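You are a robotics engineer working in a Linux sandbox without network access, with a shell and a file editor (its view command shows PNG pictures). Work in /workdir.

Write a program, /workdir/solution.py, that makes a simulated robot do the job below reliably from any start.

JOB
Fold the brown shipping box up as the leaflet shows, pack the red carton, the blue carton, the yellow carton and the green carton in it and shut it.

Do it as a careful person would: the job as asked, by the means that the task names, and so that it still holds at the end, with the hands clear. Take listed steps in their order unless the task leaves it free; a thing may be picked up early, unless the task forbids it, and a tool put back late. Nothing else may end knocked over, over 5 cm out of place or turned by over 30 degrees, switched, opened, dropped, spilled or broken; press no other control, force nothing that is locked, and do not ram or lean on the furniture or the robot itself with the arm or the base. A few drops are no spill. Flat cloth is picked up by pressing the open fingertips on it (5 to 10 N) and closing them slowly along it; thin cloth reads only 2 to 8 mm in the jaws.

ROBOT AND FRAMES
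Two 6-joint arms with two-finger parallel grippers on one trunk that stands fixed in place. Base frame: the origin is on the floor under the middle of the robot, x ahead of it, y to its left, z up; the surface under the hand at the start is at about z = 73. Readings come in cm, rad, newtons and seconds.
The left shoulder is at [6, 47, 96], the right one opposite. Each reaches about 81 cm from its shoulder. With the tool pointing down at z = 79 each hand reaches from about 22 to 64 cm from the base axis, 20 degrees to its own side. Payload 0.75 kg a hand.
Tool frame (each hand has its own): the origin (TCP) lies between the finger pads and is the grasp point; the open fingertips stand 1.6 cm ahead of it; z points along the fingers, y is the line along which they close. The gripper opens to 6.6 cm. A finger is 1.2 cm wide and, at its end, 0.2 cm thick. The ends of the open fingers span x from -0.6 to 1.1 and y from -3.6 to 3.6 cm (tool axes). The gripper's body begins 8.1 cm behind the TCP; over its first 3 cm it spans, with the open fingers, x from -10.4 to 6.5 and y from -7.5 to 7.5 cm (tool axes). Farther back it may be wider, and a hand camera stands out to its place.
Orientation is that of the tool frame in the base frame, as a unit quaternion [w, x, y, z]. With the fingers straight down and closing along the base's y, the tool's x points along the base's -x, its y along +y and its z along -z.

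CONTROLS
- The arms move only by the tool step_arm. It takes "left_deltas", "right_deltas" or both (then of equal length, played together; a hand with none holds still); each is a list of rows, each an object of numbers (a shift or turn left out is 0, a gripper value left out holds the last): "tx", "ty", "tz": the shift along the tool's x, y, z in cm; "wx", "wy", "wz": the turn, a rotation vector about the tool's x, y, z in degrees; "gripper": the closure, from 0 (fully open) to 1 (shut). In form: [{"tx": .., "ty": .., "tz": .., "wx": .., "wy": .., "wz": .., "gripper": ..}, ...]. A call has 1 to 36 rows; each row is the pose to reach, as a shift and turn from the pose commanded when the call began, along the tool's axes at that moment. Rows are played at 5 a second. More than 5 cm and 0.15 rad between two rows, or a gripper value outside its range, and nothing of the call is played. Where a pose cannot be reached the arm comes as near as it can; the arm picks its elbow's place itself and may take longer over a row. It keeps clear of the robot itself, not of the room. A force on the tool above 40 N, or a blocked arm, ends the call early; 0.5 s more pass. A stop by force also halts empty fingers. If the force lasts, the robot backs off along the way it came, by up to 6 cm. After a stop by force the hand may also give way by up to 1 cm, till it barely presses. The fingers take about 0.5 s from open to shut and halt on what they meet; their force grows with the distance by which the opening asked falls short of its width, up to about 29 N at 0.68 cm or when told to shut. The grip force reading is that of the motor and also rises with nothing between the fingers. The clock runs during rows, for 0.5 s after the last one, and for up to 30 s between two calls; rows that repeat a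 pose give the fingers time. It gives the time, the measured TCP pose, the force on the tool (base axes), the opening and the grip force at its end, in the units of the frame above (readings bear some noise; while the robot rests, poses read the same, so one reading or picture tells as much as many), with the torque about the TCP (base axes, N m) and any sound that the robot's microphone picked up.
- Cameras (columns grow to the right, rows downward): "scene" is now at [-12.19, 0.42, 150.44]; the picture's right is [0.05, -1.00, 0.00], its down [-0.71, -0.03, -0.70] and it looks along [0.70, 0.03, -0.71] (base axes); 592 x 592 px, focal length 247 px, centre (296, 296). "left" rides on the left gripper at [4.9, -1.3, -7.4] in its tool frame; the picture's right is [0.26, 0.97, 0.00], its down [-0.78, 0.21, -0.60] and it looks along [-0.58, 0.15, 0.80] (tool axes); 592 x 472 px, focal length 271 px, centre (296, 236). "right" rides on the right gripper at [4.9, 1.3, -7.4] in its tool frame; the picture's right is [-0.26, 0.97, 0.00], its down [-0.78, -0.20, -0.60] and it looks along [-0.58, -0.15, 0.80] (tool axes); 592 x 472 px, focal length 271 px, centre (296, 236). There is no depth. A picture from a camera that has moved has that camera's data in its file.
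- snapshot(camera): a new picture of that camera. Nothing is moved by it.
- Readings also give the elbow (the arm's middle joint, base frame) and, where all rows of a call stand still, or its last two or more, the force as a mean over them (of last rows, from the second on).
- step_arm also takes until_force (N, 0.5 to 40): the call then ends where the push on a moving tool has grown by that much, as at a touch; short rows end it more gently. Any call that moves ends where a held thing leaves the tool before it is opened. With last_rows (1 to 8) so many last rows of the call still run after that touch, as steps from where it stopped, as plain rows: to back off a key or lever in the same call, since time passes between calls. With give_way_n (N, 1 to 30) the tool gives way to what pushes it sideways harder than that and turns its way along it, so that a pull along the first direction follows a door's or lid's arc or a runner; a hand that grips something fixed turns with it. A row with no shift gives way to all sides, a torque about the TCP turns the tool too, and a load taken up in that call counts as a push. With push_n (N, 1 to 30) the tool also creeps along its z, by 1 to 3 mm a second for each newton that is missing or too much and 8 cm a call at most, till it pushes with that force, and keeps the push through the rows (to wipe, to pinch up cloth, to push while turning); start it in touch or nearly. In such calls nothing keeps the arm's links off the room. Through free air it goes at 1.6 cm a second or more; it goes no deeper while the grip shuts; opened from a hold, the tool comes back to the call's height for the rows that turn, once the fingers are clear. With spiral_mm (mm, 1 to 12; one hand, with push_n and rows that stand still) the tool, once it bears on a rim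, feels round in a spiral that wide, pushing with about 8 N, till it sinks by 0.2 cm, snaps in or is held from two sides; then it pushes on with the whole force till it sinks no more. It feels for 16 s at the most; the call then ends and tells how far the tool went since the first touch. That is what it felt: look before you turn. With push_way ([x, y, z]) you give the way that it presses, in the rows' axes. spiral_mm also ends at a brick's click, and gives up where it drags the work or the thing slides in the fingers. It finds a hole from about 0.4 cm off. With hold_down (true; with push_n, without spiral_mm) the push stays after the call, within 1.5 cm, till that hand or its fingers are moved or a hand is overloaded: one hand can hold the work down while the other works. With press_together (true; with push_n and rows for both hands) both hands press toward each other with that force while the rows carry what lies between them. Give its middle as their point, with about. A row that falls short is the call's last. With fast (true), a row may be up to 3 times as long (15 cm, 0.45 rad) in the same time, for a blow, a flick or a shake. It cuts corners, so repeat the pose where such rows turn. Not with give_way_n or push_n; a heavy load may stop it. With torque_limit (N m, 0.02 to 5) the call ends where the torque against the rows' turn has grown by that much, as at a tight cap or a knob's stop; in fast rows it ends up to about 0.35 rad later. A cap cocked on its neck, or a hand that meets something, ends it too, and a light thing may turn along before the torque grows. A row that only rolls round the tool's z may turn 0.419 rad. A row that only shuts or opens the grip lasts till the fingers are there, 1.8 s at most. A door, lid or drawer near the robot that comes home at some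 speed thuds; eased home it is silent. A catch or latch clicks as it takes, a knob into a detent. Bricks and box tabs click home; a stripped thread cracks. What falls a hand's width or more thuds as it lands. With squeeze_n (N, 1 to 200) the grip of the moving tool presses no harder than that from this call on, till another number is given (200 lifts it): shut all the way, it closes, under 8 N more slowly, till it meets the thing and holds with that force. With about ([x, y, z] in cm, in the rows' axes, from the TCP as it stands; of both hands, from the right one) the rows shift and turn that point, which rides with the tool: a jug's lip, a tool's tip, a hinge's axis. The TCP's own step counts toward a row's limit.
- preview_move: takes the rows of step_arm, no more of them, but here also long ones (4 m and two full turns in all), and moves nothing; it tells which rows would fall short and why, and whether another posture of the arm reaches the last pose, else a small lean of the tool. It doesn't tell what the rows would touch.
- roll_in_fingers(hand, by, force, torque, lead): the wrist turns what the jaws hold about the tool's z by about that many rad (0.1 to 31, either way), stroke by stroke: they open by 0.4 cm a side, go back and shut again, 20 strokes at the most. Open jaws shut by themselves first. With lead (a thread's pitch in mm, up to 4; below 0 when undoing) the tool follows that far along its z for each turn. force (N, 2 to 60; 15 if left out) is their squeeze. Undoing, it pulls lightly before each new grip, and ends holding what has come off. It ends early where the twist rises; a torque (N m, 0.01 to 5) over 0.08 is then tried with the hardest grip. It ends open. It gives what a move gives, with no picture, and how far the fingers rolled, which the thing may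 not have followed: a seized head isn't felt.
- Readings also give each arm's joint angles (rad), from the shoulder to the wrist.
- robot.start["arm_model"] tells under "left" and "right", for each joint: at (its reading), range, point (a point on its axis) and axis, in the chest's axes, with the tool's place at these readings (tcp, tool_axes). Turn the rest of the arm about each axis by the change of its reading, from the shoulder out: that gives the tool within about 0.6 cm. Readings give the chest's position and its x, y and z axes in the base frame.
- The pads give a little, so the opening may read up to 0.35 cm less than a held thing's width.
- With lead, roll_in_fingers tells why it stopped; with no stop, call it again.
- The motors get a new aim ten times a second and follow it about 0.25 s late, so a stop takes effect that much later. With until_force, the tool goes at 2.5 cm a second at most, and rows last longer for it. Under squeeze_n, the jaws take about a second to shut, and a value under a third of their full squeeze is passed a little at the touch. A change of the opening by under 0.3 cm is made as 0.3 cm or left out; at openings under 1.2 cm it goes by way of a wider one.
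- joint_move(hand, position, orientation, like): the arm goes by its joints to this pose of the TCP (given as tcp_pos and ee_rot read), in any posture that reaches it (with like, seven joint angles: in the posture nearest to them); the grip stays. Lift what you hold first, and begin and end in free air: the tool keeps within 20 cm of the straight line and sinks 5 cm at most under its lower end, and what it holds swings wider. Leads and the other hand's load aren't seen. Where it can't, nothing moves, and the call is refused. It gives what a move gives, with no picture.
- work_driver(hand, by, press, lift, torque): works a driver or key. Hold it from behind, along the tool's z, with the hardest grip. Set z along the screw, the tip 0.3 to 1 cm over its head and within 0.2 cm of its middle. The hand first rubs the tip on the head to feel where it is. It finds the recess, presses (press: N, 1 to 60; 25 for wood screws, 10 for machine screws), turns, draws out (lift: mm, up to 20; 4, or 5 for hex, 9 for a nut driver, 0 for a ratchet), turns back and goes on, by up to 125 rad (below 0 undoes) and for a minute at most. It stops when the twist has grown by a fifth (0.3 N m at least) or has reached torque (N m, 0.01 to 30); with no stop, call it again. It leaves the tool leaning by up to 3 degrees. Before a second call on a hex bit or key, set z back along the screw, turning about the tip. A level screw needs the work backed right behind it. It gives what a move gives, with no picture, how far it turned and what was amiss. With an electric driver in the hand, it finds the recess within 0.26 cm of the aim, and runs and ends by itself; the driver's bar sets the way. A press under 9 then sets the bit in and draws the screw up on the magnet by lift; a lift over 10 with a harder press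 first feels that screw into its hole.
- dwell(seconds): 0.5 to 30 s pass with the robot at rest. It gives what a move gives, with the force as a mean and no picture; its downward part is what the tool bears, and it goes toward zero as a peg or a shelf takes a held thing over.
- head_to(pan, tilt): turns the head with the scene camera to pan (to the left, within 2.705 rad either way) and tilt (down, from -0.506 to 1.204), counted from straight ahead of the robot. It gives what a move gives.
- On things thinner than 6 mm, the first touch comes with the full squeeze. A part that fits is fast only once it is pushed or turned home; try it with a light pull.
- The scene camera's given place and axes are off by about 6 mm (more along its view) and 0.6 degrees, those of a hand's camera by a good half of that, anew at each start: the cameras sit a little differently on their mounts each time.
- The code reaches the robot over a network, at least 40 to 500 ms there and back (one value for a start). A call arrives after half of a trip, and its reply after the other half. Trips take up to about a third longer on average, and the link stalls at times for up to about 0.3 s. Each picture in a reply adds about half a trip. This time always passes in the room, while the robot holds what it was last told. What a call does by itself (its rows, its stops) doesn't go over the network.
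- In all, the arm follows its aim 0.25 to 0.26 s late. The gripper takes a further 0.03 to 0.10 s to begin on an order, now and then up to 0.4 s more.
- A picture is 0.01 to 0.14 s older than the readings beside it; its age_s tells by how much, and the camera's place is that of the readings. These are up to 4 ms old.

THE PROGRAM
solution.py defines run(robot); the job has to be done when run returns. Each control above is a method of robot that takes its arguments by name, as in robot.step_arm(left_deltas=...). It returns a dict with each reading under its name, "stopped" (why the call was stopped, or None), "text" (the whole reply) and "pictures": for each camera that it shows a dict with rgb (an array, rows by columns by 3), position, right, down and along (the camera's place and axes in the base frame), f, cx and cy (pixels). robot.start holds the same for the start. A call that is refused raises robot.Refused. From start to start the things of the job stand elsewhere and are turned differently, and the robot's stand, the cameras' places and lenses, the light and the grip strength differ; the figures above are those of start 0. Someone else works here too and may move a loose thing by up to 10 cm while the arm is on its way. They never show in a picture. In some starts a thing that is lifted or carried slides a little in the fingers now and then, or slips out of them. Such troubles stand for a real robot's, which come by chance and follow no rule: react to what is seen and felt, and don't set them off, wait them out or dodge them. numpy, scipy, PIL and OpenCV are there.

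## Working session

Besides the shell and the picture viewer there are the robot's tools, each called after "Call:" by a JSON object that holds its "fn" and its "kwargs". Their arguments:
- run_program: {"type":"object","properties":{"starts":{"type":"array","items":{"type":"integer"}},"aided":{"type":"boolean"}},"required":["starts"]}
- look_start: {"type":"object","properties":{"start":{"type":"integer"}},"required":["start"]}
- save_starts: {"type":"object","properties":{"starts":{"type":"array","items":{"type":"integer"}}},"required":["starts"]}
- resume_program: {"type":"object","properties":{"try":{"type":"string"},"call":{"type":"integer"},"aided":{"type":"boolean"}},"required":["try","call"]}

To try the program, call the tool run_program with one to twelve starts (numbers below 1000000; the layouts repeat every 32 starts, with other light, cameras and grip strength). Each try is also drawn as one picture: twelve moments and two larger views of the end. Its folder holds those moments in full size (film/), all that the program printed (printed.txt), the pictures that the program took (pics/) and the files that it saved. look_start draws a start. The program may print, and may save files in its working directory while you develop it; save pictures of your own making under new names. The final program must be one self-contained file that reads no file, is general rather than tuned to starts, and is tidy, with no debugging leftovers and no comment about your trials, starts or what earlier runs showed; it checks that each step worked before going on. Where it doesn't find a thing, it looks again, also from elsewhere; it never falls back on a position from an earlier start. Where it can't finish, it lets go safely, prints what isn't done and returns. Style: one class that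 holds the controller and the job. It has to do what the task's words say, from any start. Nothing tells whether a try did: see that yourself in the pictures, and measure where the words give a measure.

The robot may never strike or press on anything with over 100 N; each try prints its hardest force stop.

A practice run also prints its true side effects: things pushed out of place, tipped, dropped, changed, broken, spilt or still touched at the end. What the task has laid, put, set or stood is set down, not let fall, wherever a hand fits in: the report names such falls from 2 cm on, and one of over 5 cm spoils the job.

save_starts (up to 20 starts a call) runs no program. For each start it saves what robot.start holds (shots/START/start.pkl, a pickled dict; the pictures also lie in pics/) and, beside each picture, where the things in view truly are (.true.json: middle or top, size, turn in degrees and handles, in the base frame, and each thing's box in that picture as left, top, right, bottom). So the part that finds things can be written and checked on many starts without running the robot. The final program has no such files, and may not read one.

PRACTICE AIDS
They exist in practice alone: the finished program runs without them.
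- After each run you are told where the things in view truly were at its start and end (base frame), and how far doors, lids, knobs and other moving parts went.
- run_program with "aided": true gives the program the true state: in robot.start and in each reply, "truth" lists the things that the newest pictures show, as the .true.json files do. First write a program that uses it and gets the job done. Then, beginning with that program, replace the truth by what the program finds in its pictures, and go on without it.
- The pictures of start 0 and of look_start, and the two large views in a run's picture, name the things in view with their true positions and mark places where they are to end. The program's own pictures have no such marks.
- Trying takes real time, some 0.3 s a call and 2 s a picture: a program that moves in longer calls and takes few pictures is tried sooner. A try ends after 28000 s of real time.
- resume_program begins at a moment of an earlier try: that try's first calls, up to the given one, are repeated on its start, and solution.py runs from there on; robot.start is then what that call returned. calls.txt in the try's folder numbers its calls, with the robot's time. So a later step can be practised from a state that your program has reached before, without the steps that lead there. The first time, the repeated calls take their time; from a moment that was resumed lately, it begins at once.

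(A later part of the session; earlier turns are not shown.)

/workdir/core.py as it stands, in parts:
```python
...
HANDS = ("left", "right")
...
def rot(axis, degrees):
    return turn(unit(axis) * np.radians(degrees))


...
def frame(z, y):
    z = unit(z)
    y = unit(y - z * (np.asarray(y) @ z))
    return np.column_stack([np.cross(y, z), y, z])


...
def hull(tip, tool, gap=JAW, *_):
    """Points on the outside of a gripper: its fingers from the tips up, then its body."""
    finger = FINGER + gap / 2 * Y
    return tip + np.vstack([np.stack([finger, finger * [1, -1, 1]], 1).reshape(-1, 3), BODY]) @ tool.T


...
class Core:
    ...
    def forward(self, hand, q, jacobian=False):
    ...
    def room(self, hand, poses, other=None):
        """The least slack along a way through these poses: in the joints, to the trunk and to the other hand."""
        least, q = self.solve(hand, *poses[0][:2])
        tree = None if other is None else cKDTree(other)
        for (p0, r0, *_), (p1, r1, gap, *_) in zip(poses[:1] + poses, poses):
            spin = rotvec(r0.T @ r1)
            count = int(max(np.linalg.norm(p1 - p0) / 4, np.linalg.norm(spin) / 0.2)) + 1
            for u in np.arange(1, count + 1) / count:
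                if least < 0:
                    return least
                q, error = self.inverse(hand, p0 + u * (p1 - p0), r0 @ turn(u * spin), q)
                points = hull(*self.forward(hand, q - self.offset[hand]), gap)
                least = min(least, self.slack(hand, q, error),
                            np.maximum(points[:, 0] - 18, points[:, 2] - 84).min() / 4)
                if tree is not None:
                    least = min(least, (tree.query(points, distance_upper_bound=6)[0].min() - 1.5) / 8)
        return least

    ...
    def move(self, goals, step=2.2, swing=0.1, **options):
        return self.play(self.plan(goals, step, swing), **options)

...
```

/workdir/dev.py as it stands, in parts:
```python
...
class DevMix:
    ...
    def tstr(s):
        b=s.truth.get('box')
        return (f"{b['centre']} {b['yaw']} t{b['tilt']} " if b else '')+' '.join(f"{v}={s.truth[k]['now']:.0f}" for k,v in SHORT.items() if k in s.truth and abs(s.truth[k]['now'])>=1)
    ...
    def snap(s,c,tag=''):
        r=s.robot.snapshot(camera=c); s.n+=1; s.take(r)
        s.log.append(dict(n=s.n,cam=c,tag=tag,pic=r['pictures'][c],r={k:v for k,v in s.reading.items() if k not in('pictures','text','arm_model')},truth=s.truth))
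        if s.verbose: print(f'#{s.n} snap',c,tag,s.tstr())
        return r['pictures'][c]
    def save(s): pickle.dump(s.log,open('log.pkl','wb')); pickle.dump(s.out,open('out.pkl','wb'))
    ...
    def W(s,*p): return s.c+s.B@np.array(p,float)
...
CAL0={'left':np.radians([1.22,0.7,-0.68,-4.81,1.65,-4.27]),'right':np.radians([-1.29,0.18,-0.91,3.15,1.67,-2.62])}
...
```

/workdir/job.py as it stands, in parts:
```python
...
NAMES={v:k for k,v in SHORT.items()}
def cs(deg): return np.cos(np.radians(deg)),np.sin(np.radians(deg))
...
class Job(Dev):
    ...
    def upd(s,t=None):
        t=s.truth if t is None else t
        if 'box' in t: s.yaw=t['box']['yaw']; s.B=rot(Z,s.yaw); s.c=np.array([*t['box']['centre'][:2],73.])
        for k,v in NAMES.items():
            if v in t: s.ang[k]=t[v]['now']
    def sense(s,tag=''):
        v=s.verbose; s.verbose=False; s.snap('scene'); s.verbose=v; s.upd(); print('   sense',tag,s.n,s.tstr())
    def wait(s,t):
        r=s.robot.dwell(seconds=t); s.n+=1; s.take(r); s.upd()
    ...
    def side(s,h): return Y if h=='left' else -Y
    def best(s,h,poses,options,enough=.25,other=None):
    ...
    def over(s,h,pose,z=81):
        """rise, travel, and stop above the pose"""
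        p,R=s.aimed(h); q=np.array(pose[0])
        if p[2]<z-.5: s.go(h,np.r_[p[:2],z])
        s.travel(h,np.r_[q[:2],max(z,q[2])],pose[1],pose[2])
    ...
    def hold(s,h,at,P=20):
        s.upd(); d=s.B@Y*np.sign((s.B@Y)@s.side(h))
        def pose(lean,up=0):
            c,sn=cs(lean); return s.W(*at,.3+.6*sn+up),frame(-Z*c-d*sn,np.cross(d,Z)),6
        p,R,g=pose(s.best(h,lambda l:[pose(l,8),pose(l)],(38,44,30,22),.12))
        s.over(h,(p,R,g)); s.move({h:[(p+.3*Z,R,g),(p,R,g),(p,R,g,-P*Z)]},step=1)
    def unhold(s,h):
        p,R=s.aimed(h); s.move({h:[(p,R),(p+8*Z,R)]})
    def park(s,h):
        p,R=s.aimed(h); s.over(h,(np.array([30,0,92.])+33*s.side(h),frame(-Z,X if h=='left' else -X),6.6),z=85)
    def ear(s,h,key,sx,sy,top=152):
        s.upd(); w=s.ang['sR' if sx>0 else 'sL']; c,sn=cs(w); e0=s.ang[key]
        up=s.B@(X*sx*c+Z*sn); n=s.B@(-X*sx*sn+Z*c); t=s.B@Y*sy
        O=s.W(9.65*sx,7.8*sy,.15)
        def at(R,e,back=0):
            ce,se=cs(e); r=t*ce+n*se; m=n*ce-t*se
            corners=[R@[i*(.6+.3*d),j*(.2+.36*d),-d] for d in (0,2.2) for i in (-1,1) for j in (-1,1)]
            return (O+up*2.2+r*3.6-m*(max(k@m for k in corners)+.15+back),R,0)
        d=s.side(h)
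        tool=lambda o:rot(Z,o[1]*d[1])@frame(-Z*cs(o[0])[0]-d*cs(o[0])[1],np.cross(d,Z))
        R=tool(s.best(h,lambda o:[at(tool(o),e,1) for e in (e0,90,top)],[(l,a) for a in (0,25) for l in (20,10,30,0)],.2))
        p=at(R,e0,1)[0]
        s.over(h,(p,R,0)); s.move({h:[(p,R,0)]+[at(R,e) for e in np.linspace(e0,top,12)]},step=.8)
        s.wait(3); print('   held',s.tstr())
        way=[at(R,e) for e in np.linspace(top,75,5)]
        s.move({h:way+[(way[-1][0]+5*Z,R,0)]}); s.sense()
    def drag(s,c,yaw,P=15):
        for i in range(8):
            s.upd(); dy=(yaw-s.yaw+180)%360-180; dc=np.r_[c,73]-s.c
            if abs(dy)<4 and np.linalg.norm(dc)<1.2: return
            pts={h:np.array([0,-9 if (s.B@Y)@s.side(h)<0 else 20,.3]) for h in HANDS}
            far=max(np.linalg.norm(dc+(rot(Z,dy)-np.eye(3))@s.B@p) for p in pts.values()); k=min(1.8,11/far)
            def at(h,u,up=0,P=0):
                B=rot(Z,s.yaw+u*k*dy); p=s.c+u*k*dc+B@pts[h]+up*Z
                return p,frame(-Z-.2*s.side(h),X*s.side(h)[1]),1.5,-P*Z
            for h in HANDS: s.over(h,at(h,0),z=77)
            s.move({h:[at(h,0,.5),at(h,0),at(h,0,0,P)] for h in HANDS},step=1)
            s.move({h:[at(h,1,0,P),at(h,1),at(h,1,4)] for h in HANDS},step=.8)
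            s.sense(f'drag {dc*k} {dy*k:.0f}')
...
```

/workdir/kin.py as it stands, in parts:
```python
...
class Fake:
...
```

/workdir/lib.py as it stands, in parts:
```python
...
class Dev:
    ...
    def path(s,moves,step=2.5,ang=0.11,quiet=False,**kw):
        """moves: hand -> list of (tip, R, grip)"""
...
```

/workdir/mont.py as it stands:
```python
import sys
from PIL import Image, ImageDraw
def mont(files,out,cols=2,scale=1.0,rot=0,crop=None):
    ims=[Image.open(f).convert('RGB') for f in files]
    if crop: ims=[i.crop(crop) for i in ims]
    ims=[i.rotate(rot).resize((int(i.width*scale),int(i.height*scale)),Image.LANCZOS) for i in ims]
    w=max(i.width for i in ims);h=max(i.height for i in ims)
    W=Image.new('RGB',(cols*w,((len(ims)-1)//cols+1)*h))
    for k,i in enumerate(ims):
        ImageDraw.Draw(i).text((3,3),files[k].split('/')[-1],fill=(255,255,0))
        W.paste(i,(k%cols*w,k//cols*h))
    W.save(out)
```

```bash
cd /workdir
cat > solution.py <<'E'
import sys; sys.path.insert(0,'/workdir')
from job import *
def run(robot):
    d=Job(robot,'040_start0')
    try:
        d.park('left'); d.hold('right',(0,5))
        d.ear('left','feR',1,-1); d.ear('left','feL',-1,-1)
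        d.snap('left'); d.snap('right')
        d.park('left'); d.unhold('right'); d.park('right'); d.hold('left',(0,-5))
        d.ear('right','beR',1,1); d.ear('right','beL',-1,1)
        d.park('right'); d.unhold('left'); d.park('left'); d.sense()
    finally: d.save()
E
```

```text
(no output)
```

Call:
{"fn": "resume_program", "kwargs": {"try": "040_start0", "call": 127, "aided": true}}

```text
start 0: the program crashed; ended at 309 s after 21 calls; force stops 1, the hardest at 40 N; side effects: none; picture: runs/041_start0/film.png
truly, at the start (base frame, cm): brown shipping box middle [43.1, 3.1, 73.1], turned 161.0 degrees; red carton middle [51.0, 33.5, 74.2], turned -124.0 degrees; brown shipping box inside top [43.1, 3.0, 73.3], turned 161.0 degrees; blue carton middle [40.9, 43.4, 74.2], turned 110.0 degrees; yellow carton middle [37.6, -35.3, 73.9], turned 110.0 degrees; green carton middle [61.9, -40.6, 74.1], turned -74.0 degrees; brown shipping box lid middle [36.3, -16.4, 73.1], turned to 0.0 degrees (shut 90.0, open 0.0); brown shipping box back wall middle [39.6, -6.9, 73.1], turned to -0.0 degrees (shut 90.0, open 0.0); brown shipping box left lid wing middle [46.6, -20.3, 73.1], turned to 0.0 degrees (shut 90.0, open 0.0); brown shipping box right front ear middle [35.3, 17.2, 73.1], turned to -0.0 degrees (shut 90.0, open 0.0); brown shipping box lid flap middle [33.1, -25.4, 73.1], turned to 0.0 degrees (shut 90.0, open 0.0); brown shipping box left back ear middle [51.0, -10.8, 73.1], turned to 0.0 degrees (shut 90.0, open 0.0); brown shipping box right lid wing middle [25.8, -13.0, 73.1], turned to 0.0 degrees (shut 90.0, open 0.0); brown shipping box wall top middle [47.5, 15.7, 73.1], turned to -0.0 degrees (shut 90.0, open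 0.0); brown shipping box front wall middle [46.6, 13.1, 73.1], turned to -0.0 degrees (shut 90.0, open 0.0); brown shipping box inner wall middle [48.4, 18.2, 73.1], turned to -0.0 degrees (shut 90.0, open 0.0)
truly, at the end (base frame, cm): brown shipping box middle [45.9, 5.0, 73.1], turned 116.0 degrees; red carton middle [51.0, 33.5, 74.2], turned -124.0 degrees; brown shipping box inside top [45.7, 4.9, 73.3], turned 116.0 degrees; blue carton middle [40.9, 43.4, 74.2], turned 110.0 degrees; yellow carton middle [37.6, -35.3, 73.9], turned 110.0 degrees; green carton middle [61.9, -40.6, 74.1], turned -74.0 degrees; brown shipping box right side middle [41.2, 14.6, 75.3], turned to 64.5 degrees (shut 90.0, open 0.0); brown shipping box right back ear middle [31.7, 10.1, 75.3], turned to -2.3 degrees (shut 90.0, open 0.0); brown shipping box left lid wing middle [31.9, -14.1, 73.2], turned to 0.7 degrees (shut 90.0, open 0.0); brown shipping box right front ear middle [50.8, 19.4, 75.3], turned to -1.7 degrees (shut 90.0, open 0.0); brown shipping box left back ear middle [41.1, -9.2, 75.3], turned to 1.1 degrees (shut 90.0, open 0.0); brown shipping box right lid wing middle [22.2, 5.7, 73.2], turned to 0.7 degrees (shut 90.0, open 0.0); brown shipping box lid flap middle [18.7, -8.3, 73.2], turned to 0.4 degrees (shut 90.0, open 0.0); brown shipping box lid middle [27.3, -4.0, 73.1], turned to 0.0 degrees (shut 90.0, open 0.0); brown shipping box back wall middle [36.4, 0.4, 73.1], turned to -0.0 degrees (shut 90.0, open 0.0); brown shipping box front wall middle [55.4, 9.7, 73.2], turned to 0.6 degrees (shut 90.0, open 0.0)
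truly, parts that move: brown shipping box lid turns from 90 (shut) to 0 (open) degrees: 0 at the start, -0.2 to 11.5 on the way, 0 at the end; brown shipping box back wall turns from 90 (shut) to 0 (open) degrees: -0 at the start, -0.3 to 12.9 on the way, -0 at the end; brown shipping box left lid wing turns from 90 (shut) to 0 (open) degrees: 0 at the start, 0 to 1.3 on the way, 0.7 at the end; brown shipping box right front ear turns from 90 (shut) to 0 (open) degrees: -0 at the start, -4.3 to 19.3 on the way, -1.7 at the end; brown shipping box lid flap turns from 90 (shut) to 0 (open) degrees: 0 at the start, 0 to 0.5 on the way, 0.4 at the end; brown shipping box left back ear turns from 90 (shut) to 0 (open) degrees: 0 at the start, -6.1 to 1.2 on the way, 1.1 at the end; brown shipping box right lid wing turns from 90 (shut) to 0 (open) degrees: 0 at the start, 0 to 0.7 on the way, 0.7 at the end; brown shipping box wall top turns from 90 (shut) to 0 (open) degrees: -0 at the start, -0 to 2.9 on the way, 0.5 at the end
   option 38 [0.33]
   option (30, 0) [ 0.13  0.02  0.14 -0.1  -0.17 -0.05 -0.32 -0.01]
  !! 133 stopped in row 31 (left hand): the force on the tool passed its limit at 40 N (the reading []
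   held [40.5, 5.5, 73.4] 179.0 t2 sR=111 sL=78 feR=19 beR=-4 fw=-6 wt=3 iw=2 bw=2
   sense  136 [40.2, 7.3, 76.3] 173.0 t14 sR=105 sL=71 feR=15 beR=-4 fw=-3 iw=1 bw=3 lid=12
   option (20, 0) [0.27]
   held [45.9, 5.0, 73.1] 116.0 t0 sR=64 sL=62 feR=-2 beR=-2 beL=1 iw=1
   sense  141 [45.9, 5.0, 73.1] 116.0 t0 sR=64 sL=62 feR=-2 beR=-2 beL=1 iw=1
   option 30 [-15.22 -14.7   -4.43 -45.4 ]
Traceback (most recent call last):
  File "solution.py", line 9, in run
    d.park('left'); d.unhold('right'); d.park('right'); d.hold('left',(0,-5))
                                                        ~~~~~~^^^^^^^^^^^^^^^
  File "/workdir/job.py", line 132, in hold
    p,R,g=pose(s.best(h,lambda l:[pose(l,8),pose(l)],(38,44,30,22),.12))
               ~~~~~~^^^^^^^^^^^^^^^^^^^^^^^^^^^^^^^^^^^^^^^^^^^^^^^^^^
  File "/workdir/job.py", line 28, in best
    if ms[k]<0: raise Failure('no option')
                ^^^^^^^^^^^^^^^^^^^^^^^^^^
core.Failure: no option
```

```bash
cd /workdir && python - <<'E'
import pickle,numpy as np
from job import *
from kin import Fake
d=Job(Fake())
o=pickle.load(open('runs/041_start0/out.pkl','rb'))
for r in o:
    if 127<r['n']<137:
        print(r['n'],r['stopped'],[(h,d.forward(h,r[h]['q']+CAL0[h])[0],r[h]['F'],r[h]['q']) for h in HANDS], r['truth'].get('box',{}).get('centre'))
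E
ls runs/041_start0/film; python -c "
from mont import mont; import glob
f=sorted(glob.glob('runs/041_start0/film/*'))[:8]; mont(f,'pics/a.png',4,1.5,crop=(190,230,400,400))"
```

```text
128 None [('left', array([50.4 , 11.85, 84.8 ]), array([-1.3, -0.1, -3.3]), array([ 0.58,  0.74,  1.09,  0.27,  1.16, -0.93])), ('right', array([28.28, -0.85, 80.83]), array([ 2. ,  4.6, -2.1]), array([ 1.13,  0.49,  1.78,  0.02,  0.45, -0.51]))] [38.6, 6.6, 73.1]
129 None [('left', array([30.05, 32.94, 92.38]), array([ 4.3, -3.2,  0.7]), array([ 0.5 , -0.2 ,  2.2 ,  0.09,  1.09, -0.98])), ('right', array([28.24, -0.93, 80.85]), array([ 1.6,  3.6, -2.8]), array([ 1.13,  0.49,  1.78,  0.02,  0.45, -0.51]))] [38.6, 6.6, 73.1]
130 None [('left', array([29.96, 33.04, 92.33]), array([ 4.3, -2.9,  0.1]), array([ 0.5 , -0.2 ,  2.21,  0.09,  1.09, -0.98])), ('right', array([38.55,  1.41, 81.1 ]), array([-3.8, -5. ,  1.3]), array([ 0.85,  0.68,  1.52,  0.77,  0.58, -1.33]))] [38.6, 6.6, 73.1]
131 None [('left', array([29.91, 33.07, 92.3 ]), array([ 3.8, -2. , -0.7]), array([ 0.5 , -0.2 ,  2.21,  0.09,  1.09, -0.98])), ('right', array([38.93,  1.54, 73.71]), array([-0.6,  1.6, 19.7]), array([ 0.84,  0.85,  1.49,  0.95,  0.5 , -1.55]))] [38.7, 6.7, 73.1]
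132 None [('left', array([25.91, 17.71, 81.14]), array([ 1.1, -0.1,  2.6]), array([ 0.73,  0.14,  2.41,  1.16,  0.4 , -1.71])), ('right', array([38.93,  1.54, 73.71]), array([-0.9,  0.7, 21.2]), array([ 0.84,  0.85,  1.49,  0.95,  0.5 , -1.55]))] [38.7, 6.7, 73.1]
133 stopped in row 31 (left hand): the force on the tool passed its limit at 40 N (the readings are from after the stop); the commanded pose is now the measured one [('left', array([31.28, 13.82, 75.43]), array([ 0.9, -1.5,  1.2]), array([ 0.7 ,  0.46,  2.14,  1.19,  0.41, -1.78])), ('right', array([40.56,  0.37, 73.8 ]), array([-1.9, -3.5,  4.6]), array([ 0.81,  0.84,  1.49,  0.94,  0.5 , -1.55]))] [40.5, 5.5, 73.4]
135 None [('left', array([31.82, 15.99, 80.38]), array([  3.7,  -5.9, -11.7]), array([ 0.65,  0.29,  2.2 ,  1.02,  0.47, -1.63])), ('right', array([40.1 ,  1.58, 75.38]), array([-4.5,  2.6, 12.5]), array([ 0.83,  0.82,  1.49,  0.95,  0.5 , -1.55]))] [40.2, 7.3, 76.3]
00_147s.png
01_155s.png
02_177s.png
03_188s.png
04_198s.png
05_222s.png
06_235s.png
07_254s.png
08_273s.png
09_279s.png
10_296s.png
11_309s.png
```

View /workdir/pics/a.png

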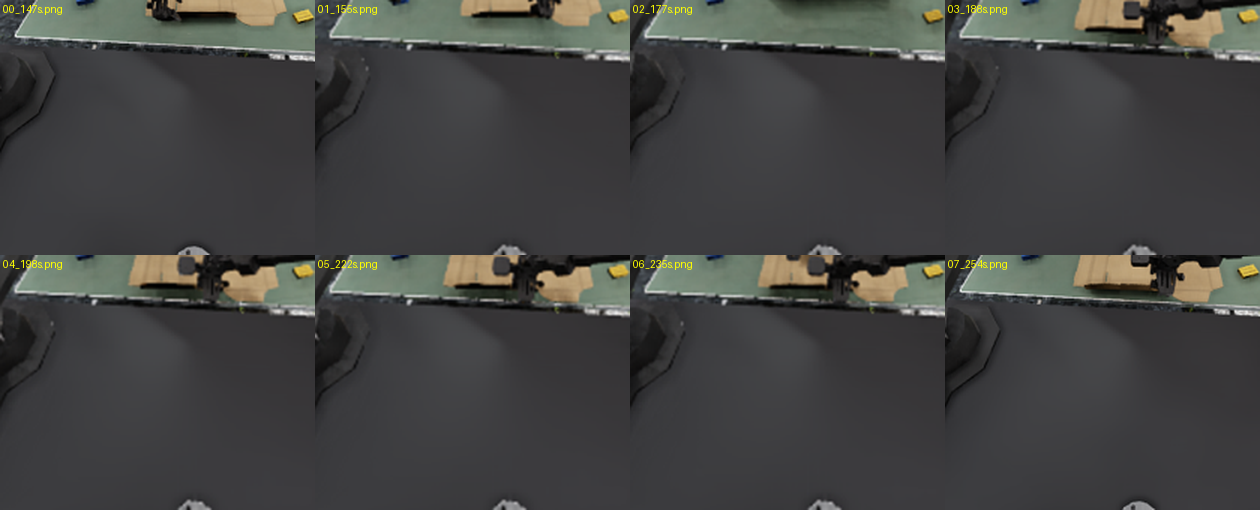

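```bash
cd /workdir
python - <<'E'
s=open('job.py').read()
a=s.index("    def ear("); b=s.index("    def drag(")
s=s[:a]+'''    def ear_pose(s,sx,sy,o,e,g=0,up=0,w=86):
        c,sn=cs(w); v=s.B@(X*sx*c+Z*sn); n=s.B@(-X*sx*sn+Z*c); t=s.B@Y*sy
        ce,se=cs(e); r=t*ce+n*se; m=n*ce-t*se; cl,sl=cs(o[0])
        return s.W(9.65*sx,7.8*sy,.15)+v*2.4+r*4.4+up*Z,frame(-v*cl-r*sl,m*o[1]),g
    def ear(s,h,key,sx,sy,top=152):
        s.upd(); e0=s.ang[key]; w=s.ang['sR' if sx>0 else 'sL']
        o=s.best(h,lambda o:[s.ear_pose(sx,sy,o,e0,4,4,w)]+[s.ear_pose(sx,sy,o,e) for e in np.linspace(e0,top,4)]+[s.ear_pose(sx,sy,o,90,3,4)],[(l,f) for l in (0,12,-12) for f in (1,-1)],.2)
        at=lambda *a,**k:s.ear_pose(sx,sy,o,*a,**k)
        s.over(h,at(e0,4,4,w)); s.move({h:[at(e0,4,4,w),at(e0,4,0,w)]}); s.move({h:[at(e0,0,0,w)]})
        o_=''
        for e in (45,90,120,top):
            s.move({h:[at(x) for x in np.linspace(e0,e,5)]},swing=.08); e0=e; s.upd(); o_+=f" {e}:{s.ang[key]:.0f}/{s.ang['sR' if sx>0 else 'sL']:.0f}"
        s.wait(2); print('   held',o_,s.tstr())
        s.move({h:[at(e) for e in np.linspace(top,90,5)]+[at(90,3)]}); s.move({h:[at(90,3,4)]}); s.sense()
'''+s[b:]
open('job.py','w').write(s)
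E
cat > t9.py <<'E'
import sys,pickle; from job import *
from kin import Fake
d=Job(Fake()); d.ang={k:0 for k in NAMES}
for cx,cy,yaw in ((38.6,6.5,180),(36,3,180),(36,0,180),(36,-3,180),(34.5,0,180)):
    d.c=np.array([cx,cy,73.]); d.B=rot(Z,yaw); print(cx,cy,yaw)
    for h,sy in (('left',-1),('right',1)):
        c,sn=cs(38); dd=d.side(h)*-1; other=hull(d.W(0,-sy*11.5,.6),frame(-Z*c-dd*sn,np.cross(dd,Z)),6)
        for sx in (1,-1):
            print('  ',h,sx,[round(d.room(h,[d.ear_pose(sx,sy,o,0,4,4,80)]+[d.ear_pose(sx,sy,o,e) for e in np.linspace(0,152,4)]+[d.ear_pose(sx,sy,o,90,3,4)],other),2) for o in [(l,f) for l in (0,12,24,-12) for f in (1,-1)]])
E
python t9.py | sed 's/np.float64//g'
```

```text
38.6 6.5 180
   left 1 [(-0.74), (0.2), (-0.75), (-0.01), (-0.79), (-0.1), (-0.74), (0.09)]
   left -1 [(-1.26), (0.24), (-0.95), (0.19), (-0.08), (0.09), (-1.41), (0.24)]
   right 1 [(0.13), (0.0), (0.02), (-0.26), (-4.9), (-4.84), (0.09), (0.03)]
   right -1 [(-12.71), (-12.73), (-5.4), (-0.75), (-0.45), (-0.19), (-12.19), (-12.2)]
36 3 180
   left 1 [(0.01), (0.08), (-0.06), (-0.01), (-0.17), (-0.1), (-0.01), (0.01)]
   left -1 [(-0.2), (0.22), (-2.05), (0.15), (-1.96), (0.02), (-0.49), (0.24)]
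   right 1 [(-0.11), (-0.11), (-0.13), (-0.13), (-0.14), (-0.14), (-0.07), (-0.07)]
   right -1 [(-0.55), (-0.8), (-4.57), (-0.47), (-1.85), (-3.39), (-5.29), (-5.28)]
36 0 180
   left 1 [(0.04), (0.07), (0.01), (-0.02), (0.0), (-0.1), (-0.01), (0.01)]
   left -1 [(-0.66), (0.11), (-0.19), (-1.22), (-2.91), (-0.1), (-0.88), (0.12)]
   right 1 [(-0.11), (-0.11), (-0.12), (-0.12), (-0.15), (-0.15), (-0.07), (-0.07)]
   right -1 [(0.1), (-0.37), (-1.63), (-2.34), (-0.57), (-2.62), (0.11), (-0.59)]
36 -3 180
   left 1 [(0.05), (0.05), (0.03), (-0.02), (0.01), (-0.1), (0.01), (0.01)]
   left -1 [(-1.09), (-0.06), (-0.76), (-4.34), (-3.68), (-1.42), (-4.87), (-4.87)]
   right 1 [(-0.1), (-0.1), (-0.11), (-0.11), (-0.15), (-0.15), (-0.06), (-0.06)]
   right -1 [(0.21), (-1.81), (0.14), (-1.76), (0.01), (-1.67), (0.23), (-0.2)]
34.5 0 180
   left 1 [(0.07), (0.02), (-0.07), (-0.07), (-0.21), (-0.21), (-0.07), (-0.24)]
   left -1 [(-0.83), (0.17), (-0.39), (0.06), (-3.34), (-4.45), (-1.04), (0.19)]
   right 1 [(-0.11), (-0.11), (-0.29), (-0.29), (-0.46), (-0.46), (-0.33), (-0.33)]
   right -1 [(0.16), (-0.54), (0.05), (-0.1), (-4.69), (-3.05), (0.18), (-0.75)]
```

```bash
cd /workdir && python - <<'E'
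import json,numpy as np
n=[]
for s in range(32):
    T={}
    for c in ('scene','left','right'):
        for t in json.load(open(f'shots/{s}/pics/000_{c}.true.json'))['things']: T[t['name']]=t
    b=T['brown shipping box']; o=f"{s:2d} box {b['centre'][0]:.0f},{b['centre'][1]:.0f},{b['yaw']%360:.0f}  "
    k=0
    for c in ('red','blue','yellow','green'):
        t=T.get(c+' carton')
        if not t: o+=f'{c[0]}:?  '; continue
        x,y,_=t['centre']; y2=y*(1 if abs(b['yaw'])>90 else -1); bad=(19<x<59 and -41<y2<31); k+=bad
        o+=f"{c[0]}:{x:.0f},{y:.0f}{'*' if bad else ' '} "
    print(o); n.append(k)
print(np.bincount(n))
E
python -c "
from mont import mont
mont([f'shots/{i}/pics/000_scene.png' for i in range(0,32,2)],'pics/a.png',4,1.0,crop=(110,190,490,430))"
```

```text
 0 box 43,3,161  r:51,34  b:41,43  y:38,-35* g:62,-41  
 1 box 35,9,185  r:23,42  b:35,41  y:32,-32* g:54,-36* 
 2 box 41,-0,175  r:40,38  b:63,22  y:52,-37* g:49,-51  
 3 box 44,10,146  r:28,26* b:34,35  y:31,-33* g:53,-14* 
 4 box 42,16,162  r:66,36  b:62,49  y:62,-26  g:41,-24* 
 5 box 40,16,150  r:44,42  b:29,42  y:39,-36* g:57,-18* 
 6 box 44,11,141  r:47,39  b:38,49  y:40,-25* g:56,-23* 
 7 box 46,-8,27  r:32,29* b:35,39* y:39,-38  g:68,-29  
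 8 box 42,-3,345  r:30,25* b:33,43  y:57,-26* g:53,-39  
 9 box 39,16,164  r:34,46  b:58,37  y:33,-22* g:56,-32* 
10 box 42,11,146  r:34,39  b:53,45  y:55,-26* g:46,-21* 
11 box 40,11,197  r:26,35  b:34,38  y:36,-36* g:29,-20* 
12 box 43,13,345  r:32,42  b:53,50  y:33,-25* g:48,-13* 
13 box 40,-1,149  r:37,34  b:46,38  y:61,-25  g:48,-41  
14 box 46,-1,196  r:38,36  b:47,40  y:35,-36* g:51,-40* 
15 box 47,-0,180  r:29,30* b:34,22* y:26,-23* g:28,-50  
16 box 38,-1,170  r:46,25* b:56,28* y:31,-38* g:34,-49  
17 box 45,1,198  r:33,41  b:51,37  y:34,-24* g:52,-39* 
18 box 43,4,187  r:40,41  b:66,40  y:38,-38* g:60,-34  
19 box 44,5,177  r:42,36  b:65,25  y:44,-30* g:40,-38* 
20 box 43,4,151  r:40,30* b:59,36  y:42,-37* g:54,-32* 
21 box 35,-6,165  r:29,27* b:52,30* y:49,-41  g:59,-33* 
22 box 42,2,182  r:42,44  b:46,33  y:68,-30  g:41,-41* 
23 box 48,16,167  r:43,45  b:57,42  y:45,-27* g:64,-24  
24 box 45,8,168  r:40,33  b:30,40  y:45,-33* g:36,-32* 
25 box 33,-10,193  r:28,37  b:40,17* y:27,-48  g:53,-44  
26 box 44,15,163  r:48,41  b:39,41  y:38,-25* g:61,-22  
27 box 42,5,187  r:28,32  b:65,33  y:49,-34* g:45,-47  
28 box 34,13,173  r:59,28* b:39,38  y:24,-29* g:54,-22* 
29 box 38,22,206  r:54,53  b:36,47  y:32,-15* g:31,-32* 
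30 box 39,5,195  r:72,24  b:52,38  y:37,-33* g:48,-48  
31 box 48,-3,193  r:38,39  b:55,28* y:36,-31* g:69,-36  
[ 1 10 15  6]
```

View /workdir/pics/a.png

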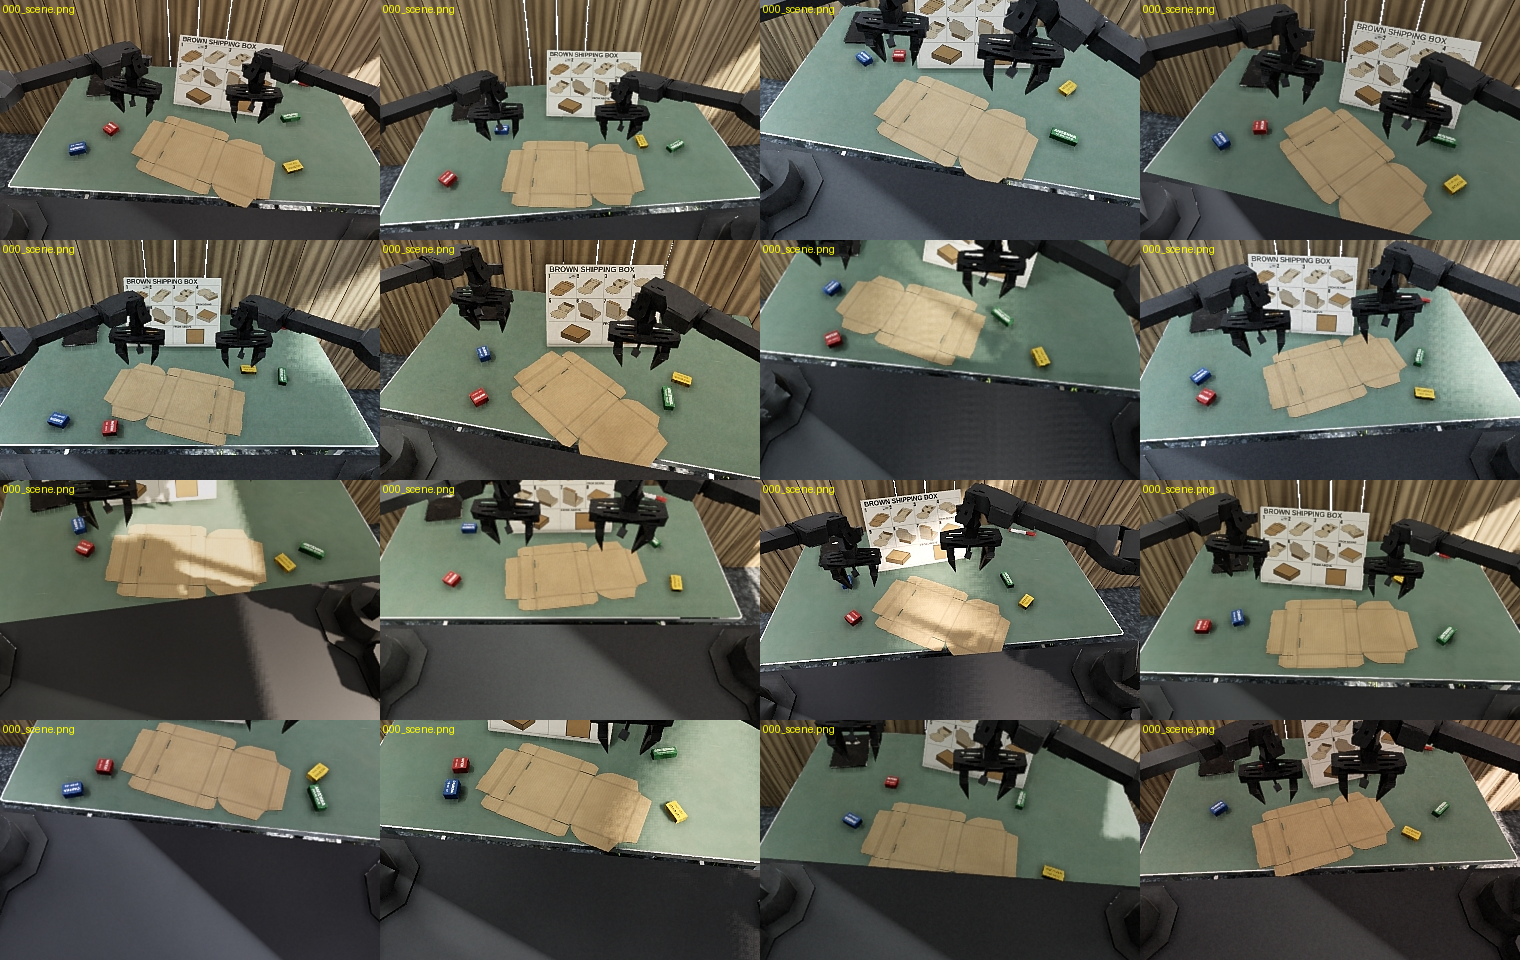

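```bash
cd /workdir && sed -i 's/points\[:, 2\] - 84).min() \/ 4/points[:, 2] - 83.2).min() \/ 3/' core.py && python - <<'E'
s=open('job.py').read()
s=s.replace("w=s.ang['sR' if sx>0 else 'sL']\n        o=s.best","w=86\n        o=s.best").replace("(0,12,-12) for f","(0,-10,10) for f")
open('job.py','w').write(s)
E
sed -i 's/d.ear_pose(sx,sy,o,0,4,4,80)/d.ear_pose(sx,sy,o,0,4,4)/; s/(0,12,24,-12)/(0,10,-10)/; s/((38.6,6.5,180),(36,3,180),(36,0,180),(36,-3,180),(34.5,0,180))/((38.6,6.5,180),(36,3,180),(36,0,180),(36,-2,180),(38,-2,170),(38,0,165))/' t9.py; python t9.py | sed 's/np.float64//g'
```

```text
38.6 6.5 180
   left 1 [(-0.74), (0.34), (-0.75), (0.06), (-0.74), (0.22)]
   left -1 [(-1.26), (0.24), (-1.02), (0.2), (-1.39), (0.27)]
   right 1 [(0.25), (0.0), (0.08), (-0.22), (0.19), (0.03)]
   right -1 [(-2.43), (-2.37), (-4.74), (-0.8), (-12.4), (-12.41)]
36 3 180
   left 1 [(0.01), (0.25), (0.0), (0.06), (0.05), (0.15)]
   left -1 [(-0.2), (0.22), (-2.06), (0.16), (-0.46), (0.26)]
   right 1 [(0.11), (0.03), (-0.08), (-0.08), (-0.1), (-0.1)]
   right -1 [(-0.55), (-0.8), (-5.64), (-0.54), (0.03), (-0.96)]
36 0 180
   left 1 [(0.04), (0.22), (0.02), (0.05), (0.07), (0.13)]
   left -1 [(-0.66), (0.11), (-0.29), (0.01), (-0.85), (0.17)]
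   right 1 [(0.12), (0.01), (-0.07), (-0.07), (-0.1), (-0.1)]
   right -1 [(0.1), (-0.37), (0.0), (-2.32), (0.16), (-0.56)]
36 -2 180
   left 1 [(0.05), (0.2), (0.03), (0.05), (0.09), (0.12)]
   left -1 [(-0.95), (0.0), (-0.66), (-0.49), (-1.11), (0.09)]
   right 1 [(0.13), (-0.07), (-0.07), (-0.07), (-0.09), (-0.09)]
   right -1 [(0.18), (-0.07), (0.11), (-1.96), (0.22), (-0.3)]
38 -2 170
   left 1 [(-0.34), (0.41), (-0.42), (0.13), (-0.19), (0.36)]
   left -1 [(-0.94), (-0.13), (-0.69), (-5.7), (-11.67), (-11.65)]
   right 1 [(0.07), (0.12), (-0.07), (-0.07), (0.02), (0.05)]
   right -1 [(0.19), (-1.55), (0.1), (-1.45), (0.25), (-1.63)]
38 0 165
   left 1 [(-1.58), (0.45), (-0.11), (0.18), (-1.88), (0.47)]
   left -1 [(-0.46), (-0.44), (-1.65), (-5.83), (-11.74), (-11.72)]
   right 1 [(-0.52), (0.11), (-0.15), (-0.07), (-0.69), (-0.02)]
   right -1 [(0.17), (-0.85), (0.04), (-0.56), (0.25), (-1.01)]
```

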